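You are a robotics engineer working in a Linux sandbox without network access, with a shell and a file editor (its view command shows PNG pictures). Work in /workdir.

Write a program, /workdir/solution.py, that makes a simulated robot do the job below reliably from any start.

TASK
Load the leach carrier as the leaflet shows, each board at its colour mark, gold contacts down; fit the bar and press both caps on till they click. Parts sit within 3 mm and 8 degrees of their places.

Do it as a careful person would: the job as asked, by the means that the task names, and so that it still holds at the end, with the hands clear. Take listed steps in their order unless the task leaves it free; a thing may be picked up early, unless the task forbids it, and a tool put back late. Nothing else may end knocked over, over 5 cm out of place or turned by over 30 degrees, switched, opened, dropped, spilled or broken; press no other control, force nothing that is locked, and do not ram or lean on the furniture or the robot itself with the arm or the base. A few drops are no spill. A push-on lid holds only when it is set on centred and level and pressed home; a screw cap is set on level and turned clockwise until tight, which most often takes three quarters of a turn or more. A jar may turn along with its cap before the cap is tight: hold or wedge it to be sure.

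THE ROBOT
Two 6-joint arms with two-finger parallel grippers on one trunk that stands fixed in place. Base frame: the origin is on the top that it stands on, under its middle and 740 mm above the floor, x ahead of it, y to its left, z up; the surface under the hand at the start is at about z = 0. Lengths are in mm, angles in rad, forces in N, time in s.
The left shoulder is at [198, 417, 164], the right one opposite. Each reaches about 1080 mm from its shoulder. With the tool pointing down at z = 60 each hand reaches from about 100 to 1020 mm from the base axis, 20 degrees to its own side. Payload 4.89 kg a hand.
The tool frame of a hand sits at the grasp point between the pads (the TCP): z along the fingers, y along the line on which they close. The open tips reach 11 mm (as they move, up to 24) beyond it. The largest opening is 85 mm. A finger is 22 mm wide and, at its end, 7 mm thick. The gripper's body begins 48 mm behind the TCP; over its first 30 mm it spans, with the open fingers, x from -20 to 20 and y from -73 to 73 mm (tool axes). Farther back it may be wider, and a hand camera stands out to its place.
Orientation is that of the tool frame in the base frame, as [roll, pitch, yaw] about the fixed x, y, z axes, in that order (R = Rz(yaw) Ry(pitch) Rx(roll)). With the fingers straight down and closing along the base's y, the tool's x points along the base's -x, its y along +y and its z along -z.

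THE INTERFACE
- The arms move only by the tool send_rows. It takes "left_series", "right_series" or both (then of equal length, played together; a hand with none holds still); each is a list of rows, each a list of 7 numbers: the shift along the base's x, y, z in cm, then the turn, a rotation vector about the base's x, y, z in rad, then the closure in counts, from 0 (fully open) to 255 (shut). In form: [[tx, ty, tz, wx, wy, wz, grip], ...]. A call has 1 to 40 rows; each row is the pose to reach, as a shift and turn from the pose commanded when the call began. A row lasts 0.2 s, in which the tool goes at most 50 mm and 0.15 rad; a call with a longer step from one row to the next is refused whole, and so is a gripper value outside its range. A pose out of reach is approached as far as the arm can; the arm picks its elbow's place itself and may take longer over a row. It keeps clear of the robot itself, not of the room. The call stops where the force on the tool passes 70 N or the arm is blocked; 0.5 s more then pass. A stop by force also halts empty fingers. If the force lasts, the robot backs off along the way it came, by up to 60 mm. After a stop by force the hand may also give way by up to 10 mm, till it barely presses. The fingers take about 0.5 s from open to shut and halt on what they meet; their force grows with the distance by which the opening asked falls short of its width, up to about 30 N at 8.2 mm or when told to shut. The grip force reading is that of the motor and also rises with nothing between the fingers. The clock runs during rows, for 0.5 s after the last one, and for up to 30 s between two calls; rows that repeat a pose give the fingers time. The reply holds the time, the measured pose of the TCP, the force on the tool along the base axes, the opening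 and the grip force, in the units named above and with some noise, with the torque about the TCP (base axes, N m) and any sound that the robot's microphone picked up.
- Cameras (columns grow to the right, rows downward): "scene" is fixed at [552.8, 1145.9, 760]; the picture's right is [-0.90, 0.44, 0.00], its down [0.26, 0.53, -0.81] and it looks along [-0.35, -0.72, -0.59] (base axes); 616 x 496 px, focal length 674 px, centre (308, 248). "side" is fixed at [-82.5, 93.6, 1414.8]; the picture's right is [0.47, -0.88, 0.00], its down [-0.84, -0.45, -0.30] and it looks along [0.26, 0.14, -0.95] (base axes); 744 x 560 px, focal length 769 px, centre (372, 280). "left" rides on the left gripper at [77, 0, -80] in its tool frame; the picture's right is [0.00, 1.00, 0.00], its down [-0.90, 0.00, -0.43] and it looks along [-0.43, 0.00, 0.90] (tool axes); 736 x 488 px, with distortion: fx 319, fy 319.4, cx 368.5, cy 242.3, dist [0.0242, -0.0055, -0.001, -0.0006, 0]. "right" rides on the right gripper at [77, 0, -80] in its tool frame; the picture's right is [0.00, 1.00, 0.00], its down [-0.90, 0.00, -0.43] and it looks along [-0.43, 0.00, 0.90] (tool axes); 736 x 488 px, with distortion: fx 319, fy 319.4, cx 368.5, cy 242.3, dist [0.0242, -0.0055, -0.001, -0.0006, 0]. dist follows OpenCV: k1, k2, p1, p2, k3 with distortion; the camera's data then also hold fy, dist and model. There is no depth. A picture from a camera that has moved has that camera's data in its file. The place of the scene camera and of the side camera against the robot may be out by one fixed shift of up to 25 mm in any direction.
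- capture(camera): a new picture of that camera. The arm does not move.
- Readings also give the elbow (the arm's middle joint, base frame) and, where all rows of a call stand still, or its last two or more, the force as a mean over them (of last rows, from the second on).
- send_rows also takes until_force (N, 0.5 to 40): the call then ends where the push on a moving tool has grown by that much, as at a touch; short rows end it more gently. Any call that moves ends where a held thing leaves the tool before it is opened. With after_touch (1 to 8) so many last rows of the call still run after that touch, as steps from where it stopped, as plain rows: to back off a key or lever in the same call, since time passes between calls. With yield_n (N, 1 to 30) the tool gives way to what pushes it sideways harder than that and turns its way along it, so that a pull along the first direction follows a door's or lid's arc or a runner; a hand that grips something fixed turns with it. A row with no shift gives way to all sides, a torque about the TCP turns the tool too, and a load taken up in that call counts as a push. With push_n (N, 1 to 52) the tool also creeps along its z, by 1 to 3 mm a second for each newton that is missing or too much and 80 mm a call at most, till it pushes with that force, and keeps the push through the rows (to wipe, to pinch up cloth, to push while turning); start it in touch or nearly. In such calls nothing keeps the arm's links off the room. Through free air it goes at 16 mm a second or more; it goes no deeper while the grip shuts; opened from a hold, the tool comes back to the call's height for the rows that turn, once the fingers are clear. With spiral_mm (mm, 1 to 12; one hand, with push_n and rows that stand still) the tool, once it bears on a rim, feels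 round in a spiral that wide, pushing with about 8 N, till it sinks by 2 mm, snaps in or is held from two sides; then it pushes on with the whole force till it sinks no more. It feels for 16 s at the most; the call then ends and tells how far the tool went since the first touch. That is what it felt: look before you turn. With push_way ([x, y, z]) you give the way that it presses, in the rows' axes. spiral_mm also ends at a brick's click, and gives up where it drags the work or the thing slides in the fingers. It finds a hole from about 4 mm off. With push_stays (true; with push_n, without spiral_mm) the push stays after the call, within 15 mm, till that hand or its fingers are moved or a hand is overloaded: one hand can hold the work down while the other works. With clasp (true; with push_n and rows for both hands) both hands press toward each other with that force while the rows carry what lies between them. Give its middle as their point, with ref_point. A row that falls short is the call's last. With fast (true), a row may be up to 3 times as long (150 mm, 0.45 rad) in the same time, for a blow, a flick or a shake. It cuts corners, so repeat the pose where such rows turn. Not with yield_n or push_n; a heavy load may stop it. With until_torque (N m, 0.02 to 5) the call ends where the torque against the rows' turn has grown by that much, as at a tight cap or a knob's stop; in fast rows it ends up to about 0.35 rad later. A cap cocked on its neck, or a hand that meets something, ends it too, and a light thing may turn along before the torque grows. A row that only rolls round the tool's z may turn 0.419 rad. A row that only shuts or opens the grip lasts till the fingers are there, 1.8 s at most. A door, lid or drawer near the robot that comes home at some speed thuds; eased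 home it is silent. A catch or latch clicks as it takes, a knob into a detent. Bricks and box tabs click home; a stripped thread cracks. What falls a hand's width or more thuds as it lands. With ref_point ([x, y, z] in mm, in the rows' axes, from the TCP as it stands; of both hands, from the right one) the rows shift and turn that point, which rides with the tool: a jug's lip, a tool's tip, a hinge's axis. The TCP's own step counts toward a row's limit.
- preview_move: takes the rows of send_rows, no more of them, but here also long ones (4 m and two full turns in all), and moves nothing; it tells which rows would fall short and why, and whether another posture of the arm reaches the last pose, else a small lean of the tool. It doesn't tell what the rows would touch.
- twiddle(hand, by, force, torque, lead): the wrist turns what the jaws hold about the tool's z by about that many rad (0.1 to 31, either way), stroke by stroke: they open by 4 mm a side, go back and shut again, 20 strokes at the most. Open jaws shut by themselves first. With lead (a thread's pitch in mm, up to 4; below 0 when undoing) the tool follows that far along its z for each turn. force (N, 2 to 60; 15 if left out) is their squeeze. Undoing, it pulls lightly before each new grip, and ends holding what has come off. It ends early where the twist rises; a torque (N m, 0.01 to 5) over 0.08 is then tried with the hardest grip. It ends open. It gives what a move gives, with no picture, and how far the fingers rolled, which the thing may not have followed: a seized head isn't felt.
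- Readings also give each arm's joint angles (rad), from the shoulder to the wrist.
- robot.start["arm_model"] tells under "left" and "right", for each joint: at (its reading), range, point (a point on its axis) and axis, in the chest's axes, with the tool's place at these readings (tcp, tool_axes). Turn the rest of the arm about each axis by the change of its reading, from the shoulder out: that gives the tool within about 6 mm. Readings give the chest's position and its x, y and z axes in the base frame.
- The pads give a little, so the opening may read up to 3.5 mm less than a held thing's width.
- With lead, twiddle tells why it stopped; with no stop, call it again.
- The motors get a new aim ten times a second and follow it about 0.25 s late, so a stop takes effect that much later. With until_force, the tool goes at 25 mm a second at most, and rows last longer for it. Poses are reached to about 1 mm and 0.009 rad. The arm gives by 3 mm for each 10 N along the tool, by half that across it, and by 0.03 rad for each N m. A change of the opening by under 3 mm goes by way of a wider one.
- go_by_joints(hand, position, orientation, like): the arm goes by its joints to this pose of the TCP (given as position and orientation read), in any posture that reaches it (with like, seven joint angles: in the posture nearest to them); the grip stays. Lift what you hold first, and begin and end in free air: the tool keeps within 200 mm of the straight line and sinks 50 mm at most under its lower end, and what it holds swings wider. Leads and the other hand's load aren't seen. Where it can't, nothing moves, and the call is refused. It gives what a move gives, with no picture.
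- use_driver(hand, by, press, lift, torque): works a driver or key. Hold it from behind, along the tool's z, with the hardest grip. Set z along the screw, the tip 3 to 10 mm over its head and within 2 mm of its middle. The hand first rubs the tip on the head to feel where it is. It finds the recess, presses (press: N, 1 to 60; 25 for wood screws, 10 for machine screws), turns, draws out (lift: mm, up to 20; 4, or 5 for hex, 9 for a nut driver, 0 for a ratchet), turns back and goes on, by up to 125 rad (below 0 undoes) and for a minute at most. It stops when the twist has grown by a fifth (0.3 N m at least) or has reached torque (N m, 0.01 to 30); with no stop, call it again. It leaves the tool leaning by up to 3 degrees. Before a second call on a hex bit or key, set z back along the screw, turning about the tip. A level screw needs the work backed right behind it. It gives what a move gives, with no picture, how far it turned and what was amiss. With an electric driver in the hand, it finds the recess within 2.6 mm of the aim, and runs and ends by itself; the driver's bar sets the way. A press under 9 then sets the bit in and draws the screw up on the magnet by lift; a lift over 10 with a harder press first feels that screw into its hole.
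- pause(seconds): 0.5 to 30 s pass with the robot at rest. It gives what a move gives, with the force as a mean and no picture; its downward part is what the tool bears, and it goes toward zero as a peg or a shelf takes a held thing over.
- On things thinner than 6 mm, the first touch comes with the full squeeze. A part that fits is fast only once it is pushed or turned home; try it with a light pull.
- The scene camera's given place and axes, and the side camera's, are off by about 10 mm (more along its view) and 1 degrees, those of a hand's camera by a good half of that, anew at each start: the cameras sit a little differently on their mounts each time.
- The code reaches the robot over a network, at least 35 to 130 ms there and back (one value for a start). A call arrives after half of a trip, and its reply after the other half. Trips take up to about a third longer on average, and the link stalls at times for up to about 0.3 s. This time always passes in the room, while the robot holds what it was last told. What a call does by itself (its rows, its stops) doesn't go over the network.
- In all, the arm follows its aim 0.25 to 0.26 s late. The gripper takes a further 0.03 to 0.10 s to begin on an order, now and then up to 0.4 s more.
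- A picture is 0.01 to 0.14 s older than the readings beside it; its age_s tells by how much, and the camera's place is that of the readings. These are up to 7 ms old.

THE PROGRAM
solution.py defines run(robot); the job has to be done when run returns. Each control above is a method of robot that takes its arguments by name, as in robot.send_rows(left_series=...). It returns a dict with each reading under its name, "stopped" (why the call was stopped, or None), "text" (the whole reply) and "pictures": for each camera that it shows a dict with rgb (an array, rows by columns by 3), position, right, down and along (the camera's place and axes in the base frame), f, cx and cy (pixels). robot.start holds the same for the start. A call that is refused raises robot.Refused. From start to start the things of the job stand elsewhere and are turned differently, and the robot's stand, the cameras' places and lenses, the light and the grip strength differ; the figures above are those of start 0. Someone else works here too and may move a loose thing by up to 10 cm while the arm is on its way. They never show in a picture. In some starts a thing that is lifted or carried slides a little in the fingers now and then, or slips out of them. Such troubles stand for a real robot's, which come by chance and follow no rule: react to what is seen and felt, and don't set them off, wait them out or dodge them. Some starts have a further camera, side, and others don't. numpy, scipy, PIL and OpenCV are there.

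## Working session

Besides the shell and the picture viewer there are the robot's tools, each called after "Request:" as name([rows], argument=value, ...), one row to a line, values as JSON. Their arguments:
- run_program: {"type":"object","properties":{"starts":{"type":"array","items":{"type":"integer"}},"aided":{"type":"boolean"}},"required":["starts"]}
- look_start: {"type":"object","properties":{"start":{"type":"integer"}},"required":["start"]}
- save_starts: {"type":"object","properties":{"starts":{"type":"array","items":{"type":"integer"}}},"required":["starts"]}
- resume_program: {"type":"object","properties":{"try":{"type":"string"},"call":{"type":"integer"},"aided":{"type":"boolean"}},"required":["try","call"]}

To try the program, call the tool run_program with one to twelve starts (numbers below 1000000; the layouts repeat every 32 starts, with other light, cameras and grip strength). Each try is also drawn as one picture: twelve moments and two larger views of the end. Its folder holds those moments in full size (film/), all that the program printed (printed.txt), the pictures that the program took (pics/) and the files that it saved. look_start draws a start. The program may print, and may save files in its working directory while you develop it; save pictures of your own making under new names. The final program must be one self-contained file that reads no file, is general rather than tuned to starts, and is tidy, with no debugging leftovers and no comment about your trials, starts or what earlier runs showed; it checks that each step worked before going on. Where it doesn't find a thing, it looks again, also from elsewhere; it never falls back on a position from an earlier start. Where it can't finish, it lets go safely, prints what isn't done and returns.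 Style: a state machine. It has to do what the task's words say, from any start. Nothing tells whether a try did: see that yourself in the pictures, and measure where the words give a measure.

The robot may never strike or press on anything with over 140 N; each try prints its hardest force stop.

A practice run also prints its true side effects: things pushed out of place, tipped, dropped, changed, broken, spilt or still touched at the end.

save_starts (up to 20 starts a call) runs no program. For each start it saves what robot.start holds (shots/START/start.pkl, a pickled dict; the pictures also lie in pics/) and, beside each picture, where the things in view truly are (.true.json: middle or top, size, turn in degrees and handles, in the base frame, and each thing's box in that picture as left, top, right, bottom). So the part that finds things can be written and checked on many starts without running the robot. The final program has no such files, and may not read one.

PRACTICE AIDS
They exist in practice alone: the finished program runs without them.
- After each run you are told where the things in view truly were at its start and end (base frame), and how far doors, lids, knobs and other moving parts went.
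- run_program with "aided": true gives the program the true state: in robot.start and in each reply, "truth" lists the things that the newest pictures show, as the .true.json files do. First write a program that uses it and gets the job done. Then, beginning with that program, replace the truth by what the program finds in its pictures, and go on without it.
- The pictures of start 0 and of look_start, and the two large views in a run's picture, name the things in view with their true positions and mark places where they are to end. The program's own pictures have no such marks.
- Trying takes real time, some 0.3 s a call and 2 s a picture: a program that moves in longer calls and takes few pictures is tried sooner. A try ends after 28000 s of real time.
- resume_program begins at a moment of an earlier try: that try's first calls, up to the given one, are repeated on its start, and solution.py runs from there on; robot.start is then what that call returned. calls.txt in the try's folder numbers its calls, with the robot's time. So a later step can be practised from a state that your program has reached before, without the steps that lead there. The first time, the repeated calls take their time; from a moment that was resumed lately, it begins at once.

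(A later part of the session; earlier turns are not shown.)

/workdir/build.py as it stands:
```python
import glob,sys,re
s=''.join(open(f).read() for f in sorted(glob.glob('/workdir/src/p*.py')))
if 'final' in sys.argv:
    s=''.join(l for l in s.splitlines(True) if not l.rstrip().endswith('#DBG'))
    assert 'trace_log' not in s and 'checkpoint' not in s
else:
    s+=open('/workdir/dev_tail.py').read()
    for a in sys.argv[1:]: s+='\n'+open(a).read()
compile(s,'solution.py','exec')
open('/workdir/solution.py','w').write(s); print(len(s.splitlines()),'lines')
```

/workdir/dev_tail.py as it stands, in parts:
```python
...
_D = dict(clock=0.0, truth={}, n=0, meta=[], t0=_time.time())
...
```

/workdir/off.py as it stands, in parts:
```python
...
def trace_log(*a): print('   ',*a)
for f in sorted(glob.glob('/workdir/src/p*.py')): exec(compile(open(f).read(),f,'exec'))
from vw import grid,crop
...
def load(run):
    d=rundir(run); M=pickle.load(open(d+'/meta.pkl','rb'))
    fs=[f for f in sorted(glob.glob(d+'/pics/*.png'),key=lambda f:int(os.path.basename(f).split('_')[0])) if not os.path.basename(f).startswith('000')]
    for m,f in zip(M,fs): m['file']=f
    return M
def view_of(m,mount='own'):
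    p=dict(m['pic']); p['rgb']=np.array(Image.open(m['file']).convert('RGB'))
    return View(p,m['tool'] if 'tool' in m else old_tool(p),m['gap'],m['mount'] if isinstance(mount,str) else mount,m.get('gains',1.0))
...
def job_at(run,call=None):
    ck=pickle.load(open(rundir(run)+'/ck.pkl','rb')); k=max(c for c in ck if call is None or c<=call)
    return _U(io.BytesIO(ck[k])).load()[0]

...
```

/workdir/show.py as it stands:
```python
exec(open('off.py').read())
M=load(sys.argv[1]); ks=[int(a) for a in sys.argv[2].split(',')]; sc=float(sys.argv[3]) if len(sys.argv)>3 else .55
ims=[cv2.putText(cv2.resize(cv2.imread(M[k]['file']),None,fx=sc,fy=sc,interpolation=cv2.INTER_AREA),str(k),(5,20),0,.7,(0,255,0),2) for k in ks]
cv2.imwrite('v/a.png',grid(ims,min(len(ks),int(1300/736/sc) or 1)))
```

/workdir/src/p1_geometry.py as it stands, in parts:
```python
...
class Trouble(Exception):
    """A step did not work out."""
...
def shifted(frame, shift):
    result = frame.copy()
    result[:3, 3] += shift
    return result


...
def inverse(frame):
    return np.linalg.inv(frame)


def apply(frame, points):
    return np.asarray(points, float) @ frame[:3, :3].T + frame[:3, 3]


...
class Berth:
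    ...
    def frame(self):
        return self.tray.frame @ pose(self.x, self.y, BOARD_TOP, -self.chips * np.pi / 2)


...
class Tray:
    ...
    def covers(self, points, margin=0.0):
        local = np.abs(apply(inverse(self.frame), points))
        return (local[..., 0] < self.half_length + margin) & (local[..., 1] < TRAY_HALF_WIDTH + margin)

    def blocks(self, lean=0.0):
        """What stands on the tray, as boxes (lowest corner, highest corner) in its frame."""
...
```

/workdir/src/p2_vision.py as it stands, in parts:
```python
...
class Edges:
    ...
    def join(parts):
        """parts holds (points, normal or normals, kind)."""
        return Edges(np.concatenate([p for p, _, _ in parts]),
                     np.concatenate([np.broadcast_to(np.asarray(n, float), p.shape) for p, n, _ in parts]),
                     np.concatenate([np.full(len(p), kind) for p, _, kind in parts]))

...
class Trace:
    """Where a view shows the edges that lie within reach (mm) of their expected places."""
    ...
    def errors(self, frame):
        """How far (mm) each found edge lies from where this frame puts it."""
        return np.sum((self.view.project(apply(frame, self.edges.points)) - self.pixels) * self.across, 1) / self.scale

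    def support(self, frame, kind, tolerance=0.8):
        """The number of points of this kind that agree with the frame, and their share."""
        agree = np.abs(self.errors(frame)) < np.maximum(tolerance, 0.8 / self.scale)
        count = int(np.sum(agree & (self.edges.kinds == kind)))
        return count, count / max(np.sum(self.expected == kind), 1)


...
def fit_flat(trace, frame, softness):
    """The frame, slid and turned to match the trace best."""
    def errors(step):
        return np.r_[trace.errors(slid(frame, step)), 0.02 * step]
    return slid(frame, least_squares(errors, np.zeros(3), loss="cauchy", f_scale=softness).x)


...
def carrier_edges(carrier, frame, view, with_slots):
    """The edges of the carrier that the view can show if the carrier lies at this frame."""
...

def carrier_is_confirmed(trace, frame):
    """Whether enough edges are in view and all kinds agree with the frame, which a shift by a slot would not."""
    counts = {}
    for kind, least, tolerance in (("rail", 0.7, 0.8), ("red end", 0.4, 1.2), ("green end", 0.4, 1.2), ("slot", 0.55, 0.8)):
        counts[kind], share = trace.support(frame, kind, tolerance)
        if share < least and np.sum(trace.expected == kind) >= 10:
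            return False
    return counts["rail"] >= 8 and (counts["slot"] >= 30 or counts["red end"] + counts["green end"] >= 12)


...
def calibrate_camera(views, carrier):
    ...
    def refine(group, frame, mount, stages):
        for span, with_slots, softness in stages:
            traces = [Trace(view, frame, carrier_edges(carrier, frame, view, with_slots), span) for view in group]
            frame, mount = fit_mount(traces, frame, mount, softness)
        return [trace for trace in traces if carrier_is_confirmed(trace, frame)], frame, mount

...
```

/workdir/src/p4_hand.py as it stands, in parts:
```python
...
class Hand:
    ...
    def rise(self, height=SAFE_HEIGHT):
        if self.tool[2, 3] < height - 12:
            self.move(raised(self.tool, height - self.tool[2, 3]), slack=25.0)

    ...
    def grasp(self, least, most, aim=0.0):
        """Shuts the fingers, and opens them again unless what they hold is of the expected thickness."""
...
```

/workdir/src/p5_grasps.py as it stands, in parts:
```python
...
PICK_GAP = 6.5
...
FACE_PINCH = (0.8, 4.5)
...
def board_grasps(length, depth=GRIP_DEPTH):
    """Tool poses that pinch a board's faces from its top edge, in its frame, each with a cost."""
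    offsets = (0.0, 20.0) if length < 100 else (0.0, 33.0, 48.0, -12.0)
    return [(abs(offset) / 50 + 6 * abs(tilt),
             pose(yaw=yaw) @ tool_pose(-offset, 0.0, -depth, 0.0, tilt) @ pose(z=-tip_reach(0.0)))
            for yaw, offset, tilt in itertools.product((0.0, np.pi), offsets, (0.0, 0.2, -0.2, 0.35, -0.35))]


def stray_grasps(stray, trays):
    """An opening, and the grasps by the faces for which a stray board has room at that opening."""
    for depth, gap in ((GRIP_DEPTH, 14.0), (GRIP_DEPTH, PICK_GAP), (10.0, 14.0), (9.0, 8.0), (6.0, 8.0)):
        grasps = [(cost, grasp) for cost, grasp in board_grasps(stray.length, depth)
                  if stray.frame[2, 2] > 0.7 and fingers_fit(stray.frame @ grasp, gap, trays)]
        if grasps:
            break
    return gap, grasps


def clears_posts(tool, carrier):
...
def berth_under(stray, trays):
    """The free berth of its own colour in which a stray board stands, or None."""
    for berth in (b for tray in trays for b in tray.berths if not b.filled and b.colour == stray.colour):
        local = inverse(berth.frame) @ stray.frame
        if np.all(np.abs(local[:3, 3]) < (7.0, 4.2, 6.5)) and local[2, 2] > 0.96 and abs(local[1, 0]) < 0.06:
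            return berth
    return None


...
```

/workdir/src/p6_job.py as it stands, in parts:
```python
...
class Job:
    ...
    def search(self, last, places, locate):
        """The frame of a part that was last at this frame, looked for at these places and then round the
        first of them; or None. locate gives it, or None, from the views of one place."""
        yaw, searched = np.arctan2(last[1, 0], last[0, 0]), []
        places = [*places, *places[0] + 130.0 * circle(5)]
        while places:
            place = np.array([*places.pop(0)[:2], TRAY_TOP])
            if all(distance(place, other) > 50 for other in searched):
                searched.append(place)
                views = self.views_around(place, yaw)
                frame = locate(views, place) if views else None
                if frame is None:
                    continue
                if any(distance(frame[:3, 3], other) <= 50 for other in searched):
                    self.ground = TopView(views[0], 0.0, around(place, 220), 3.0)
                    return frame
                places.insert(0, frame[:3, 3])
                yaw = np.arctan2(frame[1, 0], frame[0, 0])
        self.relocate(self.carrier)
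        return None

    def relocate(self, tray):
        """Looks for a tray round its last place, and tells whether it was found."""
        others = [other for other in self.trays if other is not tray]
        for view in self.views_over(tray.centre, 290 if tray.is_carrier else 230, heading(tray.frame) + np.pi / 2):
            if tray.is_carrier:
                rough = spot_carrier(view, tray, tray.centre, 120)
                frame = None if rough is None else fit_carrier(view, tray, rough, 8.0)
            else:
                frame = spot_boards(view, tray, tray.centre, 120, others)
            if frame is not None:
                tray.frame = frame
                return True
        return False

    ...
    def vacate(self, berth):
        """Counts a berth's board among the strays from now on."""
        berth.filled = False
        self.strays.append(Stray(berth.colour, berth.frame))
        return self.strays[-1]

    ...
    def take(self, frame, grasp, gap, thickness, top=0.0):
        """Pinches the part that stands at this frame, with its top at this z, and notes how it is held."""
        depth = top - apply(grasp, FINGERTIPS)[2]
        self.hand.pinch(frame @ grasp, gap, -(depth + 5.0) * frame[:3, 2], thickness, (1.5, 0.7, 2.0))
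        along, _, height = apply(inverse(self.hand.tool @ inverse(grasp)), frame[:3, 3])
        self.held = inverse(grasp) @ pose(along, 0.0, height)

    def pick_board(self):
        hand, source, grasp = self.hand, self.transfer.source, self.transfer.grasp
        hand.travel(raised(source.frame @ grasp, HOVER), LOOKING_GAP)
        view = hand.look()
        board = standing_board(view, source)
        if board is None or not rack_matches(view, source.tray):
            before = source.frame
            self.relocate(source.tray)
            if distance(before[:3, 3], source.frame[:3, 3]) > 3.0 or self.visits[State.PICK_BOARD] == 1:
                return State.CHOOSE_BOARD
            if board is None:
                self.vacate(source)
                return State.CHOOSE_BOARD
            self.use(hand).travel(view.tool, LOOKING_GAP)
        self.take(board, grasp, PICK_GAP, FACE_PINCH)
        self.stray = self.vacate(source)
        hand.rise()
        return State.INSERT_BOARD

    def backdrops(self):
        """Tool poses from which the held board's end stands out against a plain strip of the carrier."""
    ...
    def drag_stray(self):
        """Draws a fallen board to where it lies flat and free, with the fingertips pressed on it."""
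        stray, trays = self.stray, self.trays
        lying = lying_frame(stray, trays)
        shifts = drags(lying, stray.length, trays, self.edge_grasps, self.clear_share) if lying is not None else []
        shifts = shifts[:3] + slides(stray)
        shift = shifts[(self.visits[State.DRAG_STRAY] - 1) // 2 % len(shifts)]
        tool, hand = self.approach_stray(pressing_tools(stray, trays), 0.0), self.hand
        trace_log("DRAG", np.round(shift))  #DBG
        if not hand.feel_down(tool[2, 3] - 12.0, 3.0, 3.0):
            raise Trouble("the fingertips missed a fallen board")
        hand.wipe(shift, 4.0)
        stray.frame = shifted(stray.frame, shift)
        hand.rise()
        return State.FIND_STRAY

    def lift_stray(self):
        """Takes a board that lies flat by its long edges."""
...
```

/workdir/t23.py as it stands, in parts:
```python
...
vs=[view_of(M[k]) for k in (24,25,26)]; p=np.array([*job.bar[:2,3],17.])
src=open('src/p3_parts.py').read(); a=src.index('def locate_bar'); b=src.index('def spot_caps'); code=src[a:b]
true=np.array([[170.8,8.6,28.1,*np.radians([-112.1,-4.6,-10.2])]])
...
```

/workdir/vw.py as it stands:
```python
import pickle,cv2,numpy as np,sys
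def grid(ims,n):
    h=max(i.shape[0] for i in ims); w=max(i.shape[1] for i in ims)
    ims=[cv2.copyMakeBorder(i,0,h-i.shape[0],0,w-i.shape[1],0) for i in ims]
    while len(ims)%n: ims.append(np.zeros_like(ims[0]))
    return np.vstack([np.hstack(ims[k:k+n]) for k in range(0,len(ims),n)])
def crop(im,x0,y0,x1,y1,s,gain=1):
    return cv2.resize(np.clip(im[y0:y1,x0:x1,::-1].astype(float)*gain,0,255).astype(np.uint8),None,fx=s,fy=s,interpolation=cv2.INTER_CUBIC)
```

View /workdir/v/a.png

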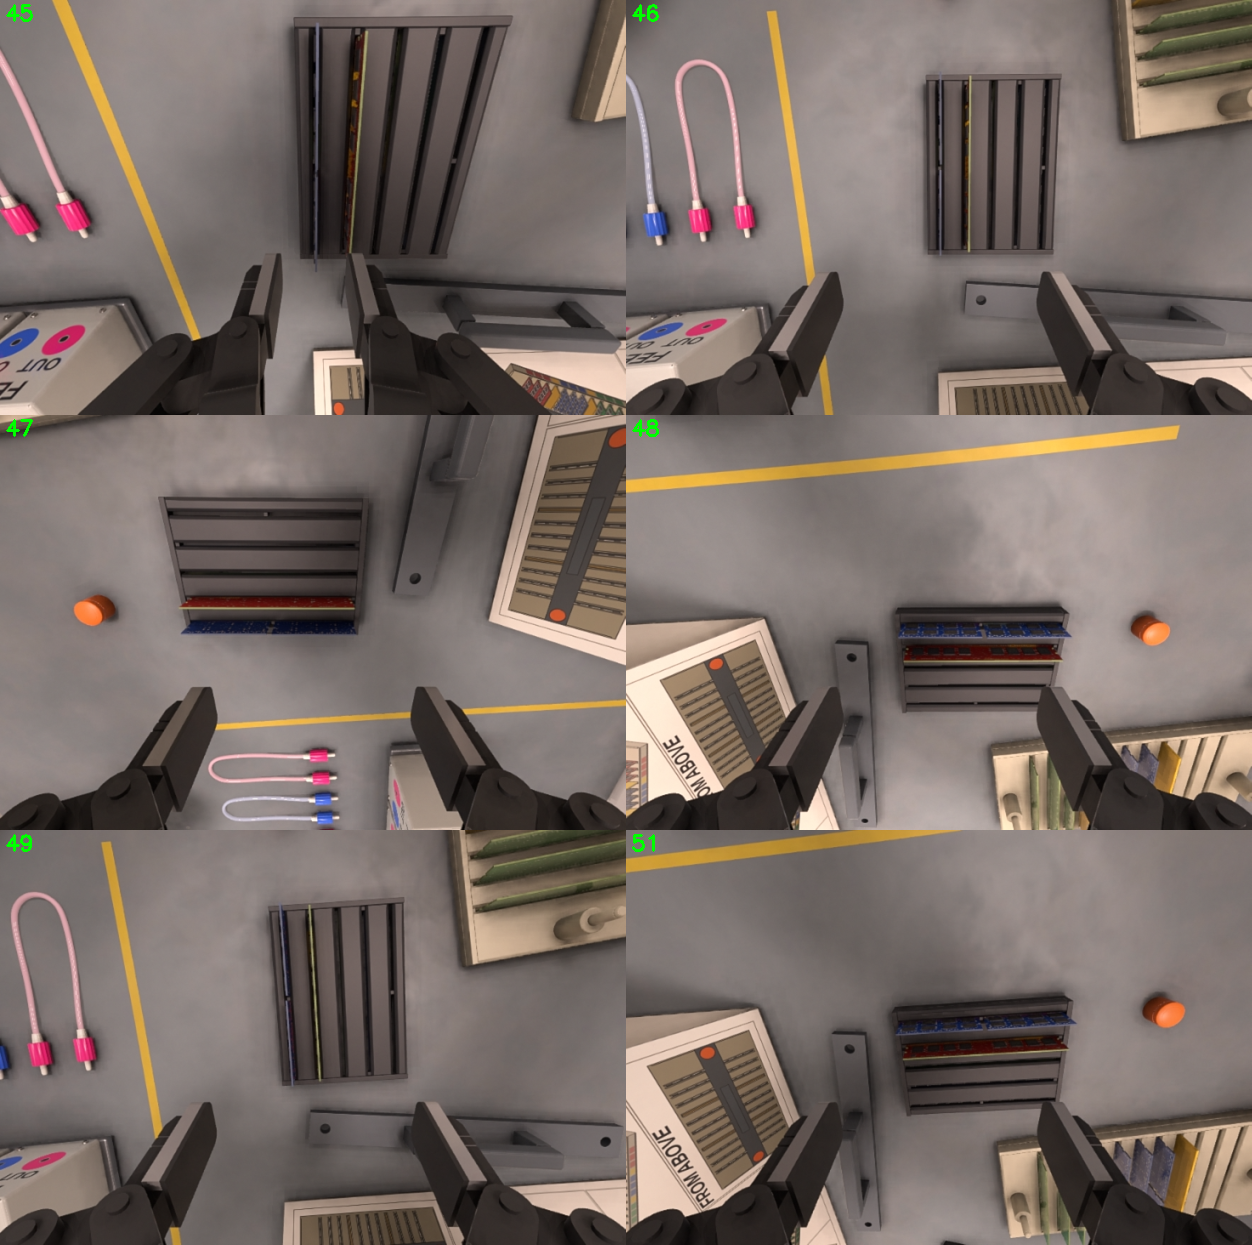

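```bash
cd /workdir; grep -c "PICK_BOARD Trouble('the fingers met" runs/03[036]_start*/log.txt | grep -v ":0"; for s in 63 67 97 98 100 101; do echo "--$s"; grep -B9 "PICK_BOARD Trouble('the fingers met" runs/042_start$s/log.txt | grep -E "PLAN|top e|PIC |settled|until" | cut -c1-125; grep -A9 "PICK_BOARD Trouble('the fingers met" runs/042_start$s/log.txt | grep -E "top edge|lines" | cut -c1-80; done
```

```text
runs/030_start37/log.txt:1
runs/033_start18/log.txt:1
runs/036_start13/log.txt:1
runs/036_start28/log.txt:1
--63
  476.2 #352 PIC 50 right ['pick_board', 'run']
  476.2 top edge 1.0 [-2.2 -2.2]
  476.2 top end 5.5
  479.3 settled 2 [0.36 0.01 0.1 ] [ 3.6 -2.   0. ]
  481.3 #355  mv r 11 [251.0, 412.3, 61.7] F [0.6, 0.2, 1.9] [-0.01, -0.02, 0.03] gap 5.9 0.0 {'until_force': 6.0} stopped in
  484.5 top edge 1.0 [-2. -2.]
--67
  201.3 #136 PIC 23 left ['pick_board', 'run']
  201.3 top edge 1.0 [-1.6 -1.2]
  201.3 top end -1.0
  204.2 settled 2 [0.4  0.72 0.3 ] [-1.6  3.  -2.6]
  205.8 #139  mv l 11 [314.1, 423.6, 60.7] F [-0.7, 0.2, -0.1] [0.01, -0.01, -0.01] gap 6.1 0.0 {'until_force': 6.0} stopped 
  209.0 top edge 0.9583333333333334 [-1.4 -1. ]
--97
  401.5 #285 PIC 42 left ['pick_board', 'run']
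  401.5 top edge 0.9166666666666666 [-1.4 -1. ]
  401.5 top end -2.5
  404.6 settled 2 [0.57 0.33 0.5 ] [ 3.6 -2.  -2.8]
  406.5 #288  mv l 11 [307.0, -157.3, 60.9] F [-0.8, -1.0, 0.1] [0.02, 0.0, -0.05] gap 5.9 0.0 {'until_force': 6.0} stopped i
  410.1 top edge 0.9583333333333334 [-1.  -0.6]
--98
  384.1 #284 PIC 40 right ['pick_board', 'run']
  384.1 top edge 0.875 [-3. -3.]
  384.1 top end 1.25
  386.9 settled 2 [ 0.55 -0.15 -0.6 ] [0.4 2.  0. ]
  388.5 #287  mv r 11 [469.0, -145.2, 60.2] F [0.1, 0.5, -0.4] [0.0, -0.02, 0.0] gap 6.0 0.0 {'until_force': 6.0} stopped in 
  391.6 top edge 0.875 [-2.8 -2.8]
--100
  282.4 PLAN left blue [417. 400.] -> -20.0 35.9 cost 0.3 grasp [0. 0. 8.] -0.0
  285.7 #188 PIC 30 left ['pick_board', 'run']
  285.7 top edge 0.9583333333333334 [-1.4 -1. ]
  285.7 top end -0.75
  287.4 settled 1 [0.18 0.15 1.9 ] [-1.6  0.   8.2]
  289.2 #190  mv l 12 [418.6, 402.0, 59.5] F [-0.5, -0.5, 0.5] [-0.01, 0.0, 0.01] gap 6.1 0.1 {'until_force': 6.0} stopped in
  337.0 #223 PIC 34 left ['pick_board', 'run']
  337.0 top edge 0.9166666666666666 [-0.6 -0.6]
  337.0 top end 1.5
  339.9 settled 2 [-0.21  0.4   0.5 ] [ 3.6 -2.   1.7]
  341.6 #226  mv l 11 [348.3, 408.2, 61.3] F [-0.1, 0.3, -0.4] [0.0, -0.02, 0.0] gap 5.9 0.1 {'until_force': 6.0} stopped in 
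  292.6 top edge 0.9166666666666666 [-1.2 -0.8]
  344.9 top edge 0.9166666666666666 [-0.8 -0.8]
--101
  352.5 #232 PIC 34 left ['pick_board', 'run']
  352.5 top edge 0.9166666666666666 [-0.4 -0.8]
  352.5 top end -1.5
  355.6 settled 2 [ 0.49 -0.13 -0.1 ] [ 1.6 -2.   1.3]
  357.1 #235  mv l 11 [414.0, 330.2, 61.3] F [-0.2, 0.4, 0.1] [0.01, 0.02, 0.0] gap 6.1 0.1 {'until_force': 6.0} stopped in r
  360.6 top edge 0.9583333333333334 [-0.6 -1. ]
```

```bash
cd /workdir; grep -n -A9 "def take" src_old36/p6_job.py | cut -c1-150; grep -n -A10 "def pinch(" src_old36/p4_hand.py | cut -c1-140 | tail -7; python3 - <<'E'
import re,glob,numpy as np
for r in ('033','036','042'):
    E=[];D=[]
    for f in glob.glob(f'runs/{r}_start*/log.txt'):
        L=open(f).read().splitlines()
        for i,l in enumerate(L):
            if "['pick_board'" in l and 'top edge' in L[i+1]:
                e=np.array(re.findall(r'-?\d+\.\d*',L[i+1].split('[')[1]),float); 
                blk=L[i:i+14]; k=[j for j,x in enumerate(blk) if 'settled' in x]
                if not k: continue
                k=k[0]; P=lambda x:np.array(eval(re.search(r'\[[^\]]*\]',x).group()))
                try: a,b,c=P(blk[k-1]),P(blk[k+1]),P(blk[k+2])
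                except Exception: continue
                E.append(e.mean()); D.append([*(b-a)[:2],*(c-b)[:2]])
    E=np.array(E);D=np.array(D); ok=np.abs(D[:,:2]).max(1)<3.5
    print(r,len(E),'edge',np.percentile(E,[5,25,50,75,95]).round(1),'drift y',np.percentile(np.abs(D[ok,1]),[50,90,99]).round(1))
E
```

```text
240-        way = unit(np.asarray(approach))
241-        if self.feel(way * (way @ (target[:3, 3] - self.tool[:3, 3])), 6.0):
242-            raise Trouble("the fingers met something on their way to a part")
243-        self.grasp(*thickness)
244-
245-    def touch(self, tool, level):
246-        """Shuts the fingers above this pose and lowers them onto what should lie at this level.
033 172 edge [-3.8 -2.  -0.4  0.2  1.1] drift y [0.5 1.5 2.9]
036 169 edge [-3.  -1.4 -0.4  0.6  1.6] drift y [0.5 1.5 2. ]
042 167 edge [-3.5 -1.7 -0.8  0.1  0.9] drift y [0.7 1.6 2.7]
```

```bash
cd /workdir; grep -E "PLAN|HEIGHT|RESEAT|end shift|STRAY|settled|until_force': 2.5" runs/042_start51/log.txt | awk '/PLAN/{blk=""} {blk=blk"\n"$0} /RESEAT/{if(!p[++n])print blk; blk=""}' | grep -v "^$" | cut -c1-120 | head -60;  grep -E "calibrated|spot " runs/042_start51/log.txt | head -12 | cut -c1-200
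```

```text
  269.8 PLAN left green [356. 325.] -> -80.0 0.0 cost 0.1 grasp [0. 0. 8.] -0.0
  275.4 settled 1 [ 1.22 -0.43  1.  ] [-0.6 -3.   0.6]
  285.0 end shift -2.2
  289.7 settled 0 [ 0.83 -0.25  1.  ] [-1.6  3.  -0.7]
  295.6 settled 3 [-0.3  -0.32  0.1 ] [-1.6  4.   1.3]
  300.0 settled 0 [ 0.04  0.75 -0.8 ] [-0.6 -7.   1.3]
  302.4 HEIGHT True 3.6 -0.2
  302.4 == RESEAT_BOARD after call 187
  437.5 PLAN left blue [ 378. -127.] -> 20.0 -35.9 cost 0.1 grasp [0. 0. 8.] -0.0
  443.7 settled 2 [ 0.97 -0.16  0.1 ] [-1.6 -0.  -2.4]
  452.6 end shift -1.9
  458.6 settled 1 [-0.21  0.28 -0.1 ] [-0.4  4.   2.7]
  465.1 settled 0 [ 0.62 -0.    0.2 ] [0.6 3.  1.8]
  467.1 HEIGHT True 5.77 0.7
  467.1 == RESEAT_BOARD after call 307
  488.8 PLAN left blue [313. -98.] -> -20.0 35.9 cost 0.1 grasp [0. 0. 8.] -0.0
  494.9 settled 2 [-0.05  0.3  -0.3 ] [ 1.6 -2.   2.6]
  503.3 end shift -1.5
  511.2 settled 2 [-0.31  0.31  0.7 ] [ 1.6  0.  -0.1]
  521.4 settled 6 [ 0.04 -0.11  0.4 ] [ 1.6  0.  -0.1]
  526.1 settled 0 [-0.18 -0.16 -0.5 ] [ 1.6  0.  -0.1]
  528.4 HEIGHT True 4.4 1.3
  528.4 == RESEAT_BOARD after call 349
  551.6 PLAN left blue [ 343. -207.] -> 0.0 -35.9 cost 0.1 grasp [0. 0. 8.] -0.0
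  556.8 settled 1 [-1.05  0.37  0.  ] [-3.6  4.  -0.5]
  566.0 end shift -1.3
  570.9 settled 0 [-0.64  0.27  2.11] [ 1.6  0.  -2.7]
  577.4 settled 0 [ 0.58 -0.19  0.7 ] [ 1.6 -0.   6.3]
  579.4 HEIGHT True 5.8 0.3
  579.4 == RESEAT_BOARD after call 383
  581.1 settled 0 [-0.16  0.33 -0.2 ] [-0.4  2.  -4.7]
  583.2 HEIGHT True 3.58 0.2
  586.1 settled 1 [ 1.04  0.2  -0.7 ] [-0.4  2.  -2.7]
  591.0 #390  mv l 13 [233.5, 163.6, 61.2] F [-0.1, 0.0, 0.2] [0.03, -0.02, 0.0] gap 2.0 26.0 {'until_force': 2.5} stopp
  595.3 settled 0 [ 0.93  0.45 -0.4 ] [0.6 1.  4.3]
  597.4 HEIGHT True 5.99 -0.3
  597.4 == RESEAT_BOARD after call 394
  599.1 settled 0 [-0.5   0.54  0.6 ] [ 0.6 -3.  -4.7]
  601.3 HEIGHT True 3.37 -0.1
  604.2 settled 1 [ 0.95 -0.4   0.01] [ 0.6 -3.  -4.7]
  609.3 #401  mv l 13 [233.1, 165.7, 60.9] F [0.6, 0.7, 1.0] [-0.02, 0.0, 0.0] gap 2.4 25.9 {'until_force': 2.5} stopped
  613.6 settled 0 [ 0.87  0.84 -0.2 ] [-0.6  0.   4.3]
  615.8 HEIGHT True 5.7 -0.0
  615.8 == RESEAT_BOARD after call 405
    9.0 spot 1.64 [238.8 134.8] -153.0
   32.7 spot 1.34 [239.6 121.9] -141.0
   32.7 spot 0.92 [256.9 136.1] -151.5
   32.7 spot 1.41 [253.2 142.9] -145.5
   32.7 spot 0.85 [242.5 128.1] -162.0
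   32.7 calibrated 4 4 [-0.0115, -0.0012, -0.0042, 6.8201, -4.4536, 12.3342] [249.47 133.48] 27.97 [0.25, 0.09, 0.18, 0.13]
   62.9 spot 1.77 [246.6 140.6] -147.0
   62.9 spot 1.7 [248.8 131.5] -153.0
   62.9 spot 1.93 [250.2 128.8] -153.0
   62.9 spot 1.7 [250.1 135.5] -151.5
   62.9 calibrated 2 2 [-0.0049, 0.0029, 0.0053, -3.1598, -0.864, -8.3633] [249.87 134.02] 27.65 [0.17, 0.22]
   62.9 TROUBLE CALIBRATE Trouble('the right camera could not be calibrated')
```

```bash
cd /workdir; grep -E "calibrated" runs/042_start51/log.txt | cut -c1-200; grep -h "calibrated" runs/0{30,33,36,42}_start*/log.txt | awk '{print $3,$4}' | sort | uniq -c; grep "end shift" runs/042_start51/log.txt | awk '{printf "%s ",$4}'; python3 show.py 42:51 5,6,7,8 0.85
```

```text
   32.7 calibrated 4 4 [-0.0115, -0.0012, -0.0042, 6.8201, -4.4536, 12.3342] [249.47 133.48] 27.97 [0.25, 0.09, 0.18, 0.13]
   62.9 calibrated 2 2 [-0.0049, 0.0029, 0.0053, -3.1598, -0.864, -8.3633] [249.87 134.02] 27.65 [0.17, 0.22]
   62.9 TROUBLE CALIBRATE Trouble('the right camera could not be calibrated')
   95.7 calibrated 4 4 [-0.0106, 0.0011, -0.0052, 5.9737, -4.2422, 12.2516] [249.47 133.5 ] 28.07 [0.2, 0.09, 0.18, 0.13]
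  125.3 calibrated 3 3 [-0.0042, 0.0037, 0.0014, -3.3043, -0.9668, -8.3931] [249.88 133.91] 27.88 [0.3, 0.16, 0.16]
      1 2 2
      1 2 4
      6 3 3
     10 3 4
      3 4 3
     99 4 4
      1 CALIBRATE Trouble('the
-1.0 1.5 -1.5 -2.2 -6.0 -6.0 -1.4 -4.6 -4.7 -1.9 -1.5 -1.3 0.0 -3.9 -3.9 -0.5 -1.3 -4.3 -4.3 
```

View /workdir/v/a.png

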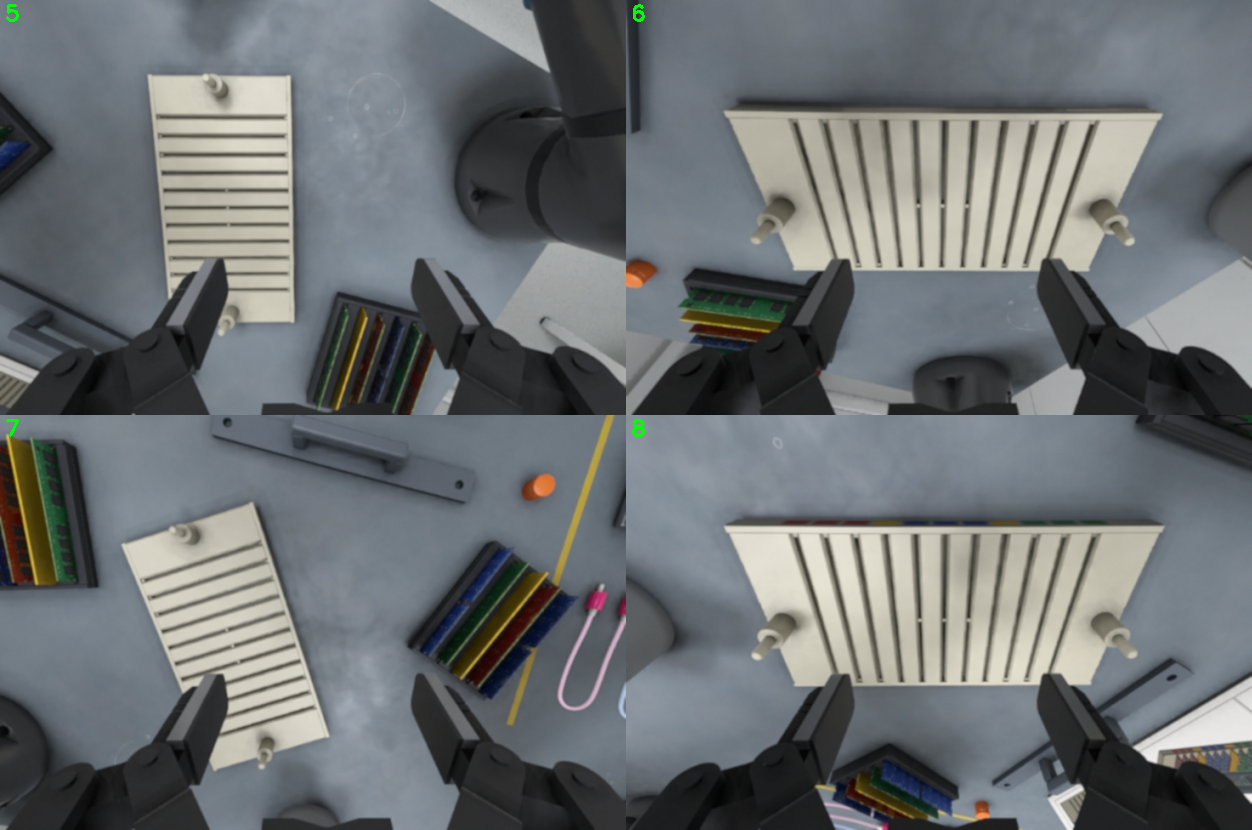

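```bash
cd /workdir; cat > t24.py <<'E'
exec(open('off.py').read())
run=sys.argv[1]; M=load(run); job=job_at(run,120); c=job.carrier
ims=[]
for k in map(int,sys.argv[2].split(',')):
    h=[h for h in job.hands if h.name==M[k]['hand']][0]
    v=view_of(M[k],h.mount); f=c.frame
    for span,ws,so in ((2.5,True,.5),(1.5,True,.25)):
        t=Trace(v,f,carrier_edges(c,f,v,ws),span); f=fit_flat(t,f,so)
    e=t.errors(f); p=t.edges.points; kd=t.edges.kinds
    print(k,np.round(f[:2,3],1),[(q,t.support(f,q,tol)[0],int(np.sum(t.expected==q))) for q,tol in(('rail',.8),('red end',1.2),('green end',1.2),('slot',.8))],'eye',apply(inverse(f),v.eye).round(),
      'rail err',[np.median(e[(kd=='rail')&(p[:,1]*s>0)]).round(2) for s in(-1,1)],'ends',[np.median(e[kd==q]).round(2) if (kd==q).any() else None for q in('red end','green end')],'slots',[np.median(e[(kd=='slot')&(t.edges.normals[:,0]*s>0)]).round(2) for s in(-1,1)])
E
python3 t24.py 42:51 1,2,3,4,5,6,7,8 2>&1 | grep -v Warn
```

```text
1 [249.4 133.6] [('rail', 115, 115), ('red end', 23, 23), ('green end', 15, 15), ('slot', 266, 297)] eye [  57. -113.  305.] rail err [0.02, 0.04] ends [-0.05, -0.17] slots [0.27, 0.27]
2 [249.9 133.5] [('rail', 134, 134), ('red end', 18, 18), ('green end', 15, 15), ('slot', 316, 319)] eye [ 52. 102. 180.] rail err [-0.02, -0.01] ends [0.13, -0.23] slots [0.04, 0.17]
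3 [249.5 133.5] [('rail', 118, 118), ('red end', 16, 16), ('green end', 24, 24), ('slot', 242, 310)] eye [-36. 101. 305.] rail err [0.06, 0.06] ends [-0.11, -0.07] slots [0.33, 0.07]
4 [249.2 133.2] [('rail', 118, 119), ('red end', 16, 16), ('green end', 22, 22), ('slot', 276, 313)] eye [   1. -122.  179.] rail err [-0.01, -0.03] ends [-0.23, -0.31] slots [0.14, 0.08]
5 [249.9 134.3] [('rail', 120, 120), ('red end', 24, 24), ('green end', 5, 5), ('slot', 139, 275)] eye [ 51. -97. 325.] rail err [0.13, 0.19] ends [0.12, -0.11] slots [1.25, 0.12]
6 [250.  133.8] [('rail', 107, 107), ('red end', 19, 19), ('green end', 22, 22), ('slot', 252, 307)] eye [ -3. 126. 198.] rail err [-0.09, -0.02] ends [-0.07, -0.13] slots [0.35, 0.2]
7 [250.5 134.1] [('rail', 107, 107), ('red end', 14, 14), ('green end', 24, 24), ('slot', 112, 267)] eye [-45. 111. 324.] rail err [0.28, 0.09] ends [0.3, -0.5] slots [1.6, 0.28]
8 [249.7 134.2] [('rail', 109, 111), ('red end', 22, 22), ('green end', 21, 21), ('slot', 258, 305)] eye [   6. -125.  198.] rail err [-0.04, -0.05] ends [-0.22, -0.27] slots [0.5, 0.23]
```

```bash
cd /workdir; cat > t25.py <<'E'
exec(open('off.py').read())
import collections
C=collections.Counter(); N=collections.Counter()
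for r in sys.argv[1:]:
  for d in sorted(glob.glob(f'runs/{int(r):03d}_start*')):
    run=r+':'+d.split('start')[1]; L=open(d+'/log.txt').read().splitlines(); out=[]
    st=[(i,l.split()[2],int(l.split()[-1])) for i,l in enumerate(L) if l.split()[1:2]==['==']]
    for n,(i,s,c) in enumerate(st):
        if s=='CHECK_BOARD' and st[n-1][1]=='INSERT_BOARD':
            try: j=job_at(run,c)
            except Exception: continue
            t=j.transfer; N[t.target.colour]+=1
            if st[n+1][1]!='RESEAT_BOARD': continue
            hs=[float(l.split()[3]) for l in L[i:st[n+2][0]] if 'HEIGHT True' in l]
            along=-np.sign(t.grasp[0,3] or 1.0); way=-np.sign((hs[-1]-hs[0])/along)   # draw along board x
            tool=way*np.sign(t.grasp[0,0]); out_=way*np.sign(t.target.frame[:3,0]@t.target.tray.frame[:3,1])*np.sign(t.target.y)
            k=0
            while st[n+1+2*k][1]=='RESEAT_BOARD': k+=1
            sh=[l.split()[3] for l in L[st[n-1][0]:i] if 'end shift' in l]
            out.append(f"{t.target.colour[0]}{t.hand.name[0]}{'C' if tool>0 else 'a'}{'o' if out_>0 else 'i' if out_<0 else ''} {hs[0]:.1f} {sh[-1] if sh else ''}{'!'*(k-1)}")
            C[t.target.colour,'cam' if tool>0 else 'away']+=1; C['out',out_]+=1
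    if out: print(run,' | '.join(out))
print(N,C)
E
python3 t25.py 36 42 2>&1 | tail -30
```

```text
36:13 blao 4.5 -0.5 | rla 5.7 -4.7
36:14 brCi 5.9 -1.5
36:15 gra 5.8 -5.1 | brao 6.1 1.9 | brao 4.6 -4.1!
36:24 blai 5.7 -2.4
36:28 yla 4.8 0.6 | brCo 4.3 -1.1!
36:31 brao 4.5 -0.3
42:101 ylC 5.0 1.4!
42:109 glC 4.5 1.3
42:51 gla 3.6 -2.2 | blai 5.8 -1.9 | blao 4.4 -1.5 | blai 5.8 -1.3!!
42:58 blao 4.6 -5.0 | blao 4.3 -0.7
42:63 rra 3.8 1.0 | rra 5.6 -6.7
42:67 yla 3.8 None | gla 5.7 -4.6
42:73 blCi 6.1 1.3
42:96 yla 7.2 -3.5 | blao 4.2 -5.5 | blao 6.5 0.5 | blCi 5.5 -5.2
42:97 rla 3.6 -2.0
42:98 yla 5.0 -1.2
Counter({'blue': 143, 'green': 72, 'red': 69, 'yellow': 48}) Counter({('out', 0.0): 13, ('blue', 'away'): 12, ('out', 1.0): 10, ('out', -1.0): 6, ('red', 'away'): 4, ('blue', 'cam'): 4, ('yellow', 'away'): 4, ('green', 'away'): 3, ('yellow', 'cam'): 1, ('green', 'cam'): 1})
```

```bash
cd /workdir; grep "CAP GRASP" runs/042_start*/log.txt | sed 's/runs.042_start//; s/.log.txt: *[0-9.]* CAP GRASP//' | tr '\n' ';'; cat > ed.py <<'E'
def sub(f,a,b):
    s=open(f).read(); assert s.count(a)==1,(f,a,s.count(a)); open(f,'w').write(s.replace(a,b))
Y,V,P,H,G,J=['/workdir/src/'+n for n in('p1_geometry.py','p2_vision.py','p3_parts.py','p4_hand.py','p5_grasps.py','p6_job.py')]
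E
python3 - <<'E'
from ed import *
sub(V,'''def carrier_is_confirmed(trace, frame):
    """Whether enough edges are in view and all kinds agree with the frame, which a shift by a slot would not."""
    counts = {}
    for kind, least, tolerance in (("rail", 0.7, 0.8), ("red end", 0.4, 1.2), ("green end", 0.4, 1.2), ("slot", 0.55, 0.8)):
''','''def carrier_is_confirmed(trace, frame, slot_share=0.55):
    """Whether enough edges are in view and all kinds agree with the frame, which a shift by a slot would not."""
    counts = {}
    for kind, least, tolerance in (("rail", 0.7, 0.8), ("red end", 0.4, 1.2), ("green end", 0.4, 1.2),
                                   ("slot", slot_share, 0.8)):
''')
sub(V,'if carrier_is_confirmed(trace, frame)], frame, mount','if carrier_is_confirmed(trace, frame, 0.3)], frame, mount')
sub(G,'''        if grasps:
            break
    return gap, grasps
''','''        if grasps:
            return gap, grasps
    # Only a slot keeps a board upright, and there is room round every slot.
    return PICK_GAP, board_grasps(stray.length) if stray.frame[2, 2] > 0.96 else []
''')
sub(G,'''        if np.all(np.abs(local[:3, 3]) < (7.0, 4.2, 6.5)) and local[2, 2] > 0.96 and abs(local[1, 0]) < 0.06:
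''','''        room = (7.0, 4.2 if berth.tray.is_carrier else 7.0, 6.5)
        if np.all(np.abs(local[:3, 3]) < room) and local[2, 2] > 0.96 and abs(local[1, 0]) < 0.06:
''')
sub(J,'''        self.take(board, grasp, PICK_GAP, FACE_PINCH)
        self.stray = self.vacate(source)
''','''        self.take(board, grasp, PICK_GAP, FACE_PINCH)
        # The pinch sets the board upright, and the light rack follows.
        across = (inverse(source.frame) @ hand.tool @ self.held)[1, 3]
        source.tray.frame = shifted(source.tray.frame, across * source.frame[:3, 1])
        self.stray = self.vacate(source)
''')
sub(J,'''        self.relocate(self.carrier)
        return None
''','''        for tray in self.trays:
            self.relocate(tray)
        return None
''')
sub(J,'''        others = [other for other in self.trays if other is not tray]
''','''        if not tray.blocks():
            return False
        others = [other for other in self.trays if other is not tray]
''')
sub(J,'''        stray.frame = shifted(stray.frame, shift)
        hand.rise()
''','''        stray.frame = shifted(stray.frame, shift)
        for rack in self.racks:
            if rack.covers(stray.centre, 60.0):
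                self.relocate(rack)
''')
E
cat e6.py m1.py; grep -n "RES=\|MODES" *.py | cut -c1-60
```

```text
100 right 0.0 150 0.0 1.9;100 right 0.3 -30 0.0 7.9;100 left 0.0 -30 0.0 0.0;109 left 0.3 60 0.0 0.0;109 left 0.0 30 0.0 0.1;51 left 0.0 0 0.0 0.0;51 left 0.0 0 2.1 0.1;58 left 0.0 0 21.4 7.9;58 right 0.0 -60 4.3 3.2;63 left 0.0 -30 0.0 0.0;63 left 0.0 -90 2.1 0.1;67 left 0.0 0 0.0 0.0;67 left 0.0 -90 0.0 0.1;73 left 0.0 0 0.0 0.0;73 left 0.0 -90 0.0 0.1;74 left 0.0 150 0.0 0.2;74 left 0.0 -30 0.0 0.0;96 left 0.0 30 0.0 0.0;96 left 0.0 0 12.9 9.9;97 left 0.0 90 0.0 7.7;97 right 0.0 -90 2.1 0.2;98 left 0.0 60 0.0 0.1;98 left 0.0 -120 0.0 0.1;# emulated drops (dev only): MODES cycles through kinds of drop for the first pick of each board
_rise=Hand.rise; _ck=checkpoint; _E=dict(k=0,state=None)
def tr(name=None):
    for q in _D['truth'] or []:
        if (q['tilt']>7 or (q['centre'][2] not in (23,24,29) and 'bar' not in q['name'])): trace_log('   T',q['name'][:6],q['centre'],q['yaw'],q['tilt'],q['foot_top_z'])
def checkpoint(job,state):
    _E['job'],_E['state']=job,state
    if state.name.endswith('STRAY') and state is not State.FIND_STRAY: tr()
    _ck(job,state)
def rise(self,height=SAFE_HEIGHT):
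    job=_E.get('job')
    if self.holding and not _E.get('busy') and _E['state'] is State.PICK_BOARD and job.visits[State.INSERT_BOARD]==0 and job.visits[State.FIND_STRAY]==0:
        _E['busy']=True
        rng=_E.setdefault('rng',np.random.default_rng(int(abs(job.carrier.centre[0]))+SEED))
        mode=MODES[_E['k']%len(MODES)]; _E['k']+=1
        src=job.transfer.source; T=self.tool; trace_log('EMULATE',mode,src.colour)
        if mode=='lean':
            nb=[b for b in src.tray.berths if b.filled and abs(abs(b.x-src.x)-22)<1 and abs(b.y-src.y)<40]
            s=np.sign(nb[rng.integers(len(nb))].x-src.x) if nb else rng.choice([-1,1])
            F=src.tray.frame@pose(src.x,0,16.5)
            self.move(raised(T,14)); self.move(raised(F@pose(pitch=0.45*s)@inverse(F)@raised(T,8.5),4.0))
        elif mode=='drop': self.move(raised(T,rng.uniform(25,70))@pose(0,rng.uniform(-4,4),0,0,0,rng.uniform(-.1,.1)))
        elif mode=='bench':
            _rise(self); self.try_travel(tool_pose(*(job.carrier.centre[:2]+(rng.uniform(120,190),rng.uniform(-160,160))),115,rng.uniform(-1,1)))
        elif mode=='carrier':
            _rise(self); self.travel(raised(job.transfer.target.frame@job.transfer.grasp,rng.uniform(40,65))@pose(0,rng.uniform(-10,10),0,rng.uniform(-.1,.1)))
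        elif mode=='way':
            _rise(self); st=self.route(raised(job.transfer.target.frame@job.transfer.grasp,68)); P=self._path(st[:-1] or st,42,.13,True)
            n=int(rng.uniform(.15,.9)*len(P))+1
            self._send(P[:n][:38]); 
        _E['busy']=False
        if mode:
            self.set_gap(14); self.set_gap(0); raise Dropped(self.tool)
    _rise(self,height)
Hand.rise=rise
def resume(robot,job,state):
    return job,state
MODES=['drop','carrier','bench','lean','carrier','bench','way','lean','drop','carrier','way',None]; SEED=0
_D['cap']=450
e12.py:9:    modes=MODES[_D['res']]
e6.py:1:# emulated drops (dev only): MODES cycles through ki
e6.py:15:        mode=MODES[_E['k']%len(MODES)]; _E['k']+=1
m1.py:1:MODES=['drop','carrier','bench','lean','carrier','be
m2.py:1:RES=[('033_start16',408,'SEEK_BAR'),('033_start22',4
m2.py:2:MODES={'033_start16':['out','in','lean'],'033_start2
```

```bash
cd /workdir; python3 - <<'E'
from ed import *
sub(J,'''        stray.frame = shifted(stray.frame, shift)
        for rack''','''        stray.frame = shifted(stray.frame, shift)
        hand.rise()
        for rack''')
E
cat > m1.py <<'E'
MODES=[None]*5+['drop','way','lean','drop','way','drop','way','drop','lean']+[None]*9; SEED=1
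_D['cap']=1500
E
python3 build.py e6.py m1.py
```

```text
2481 lines
```

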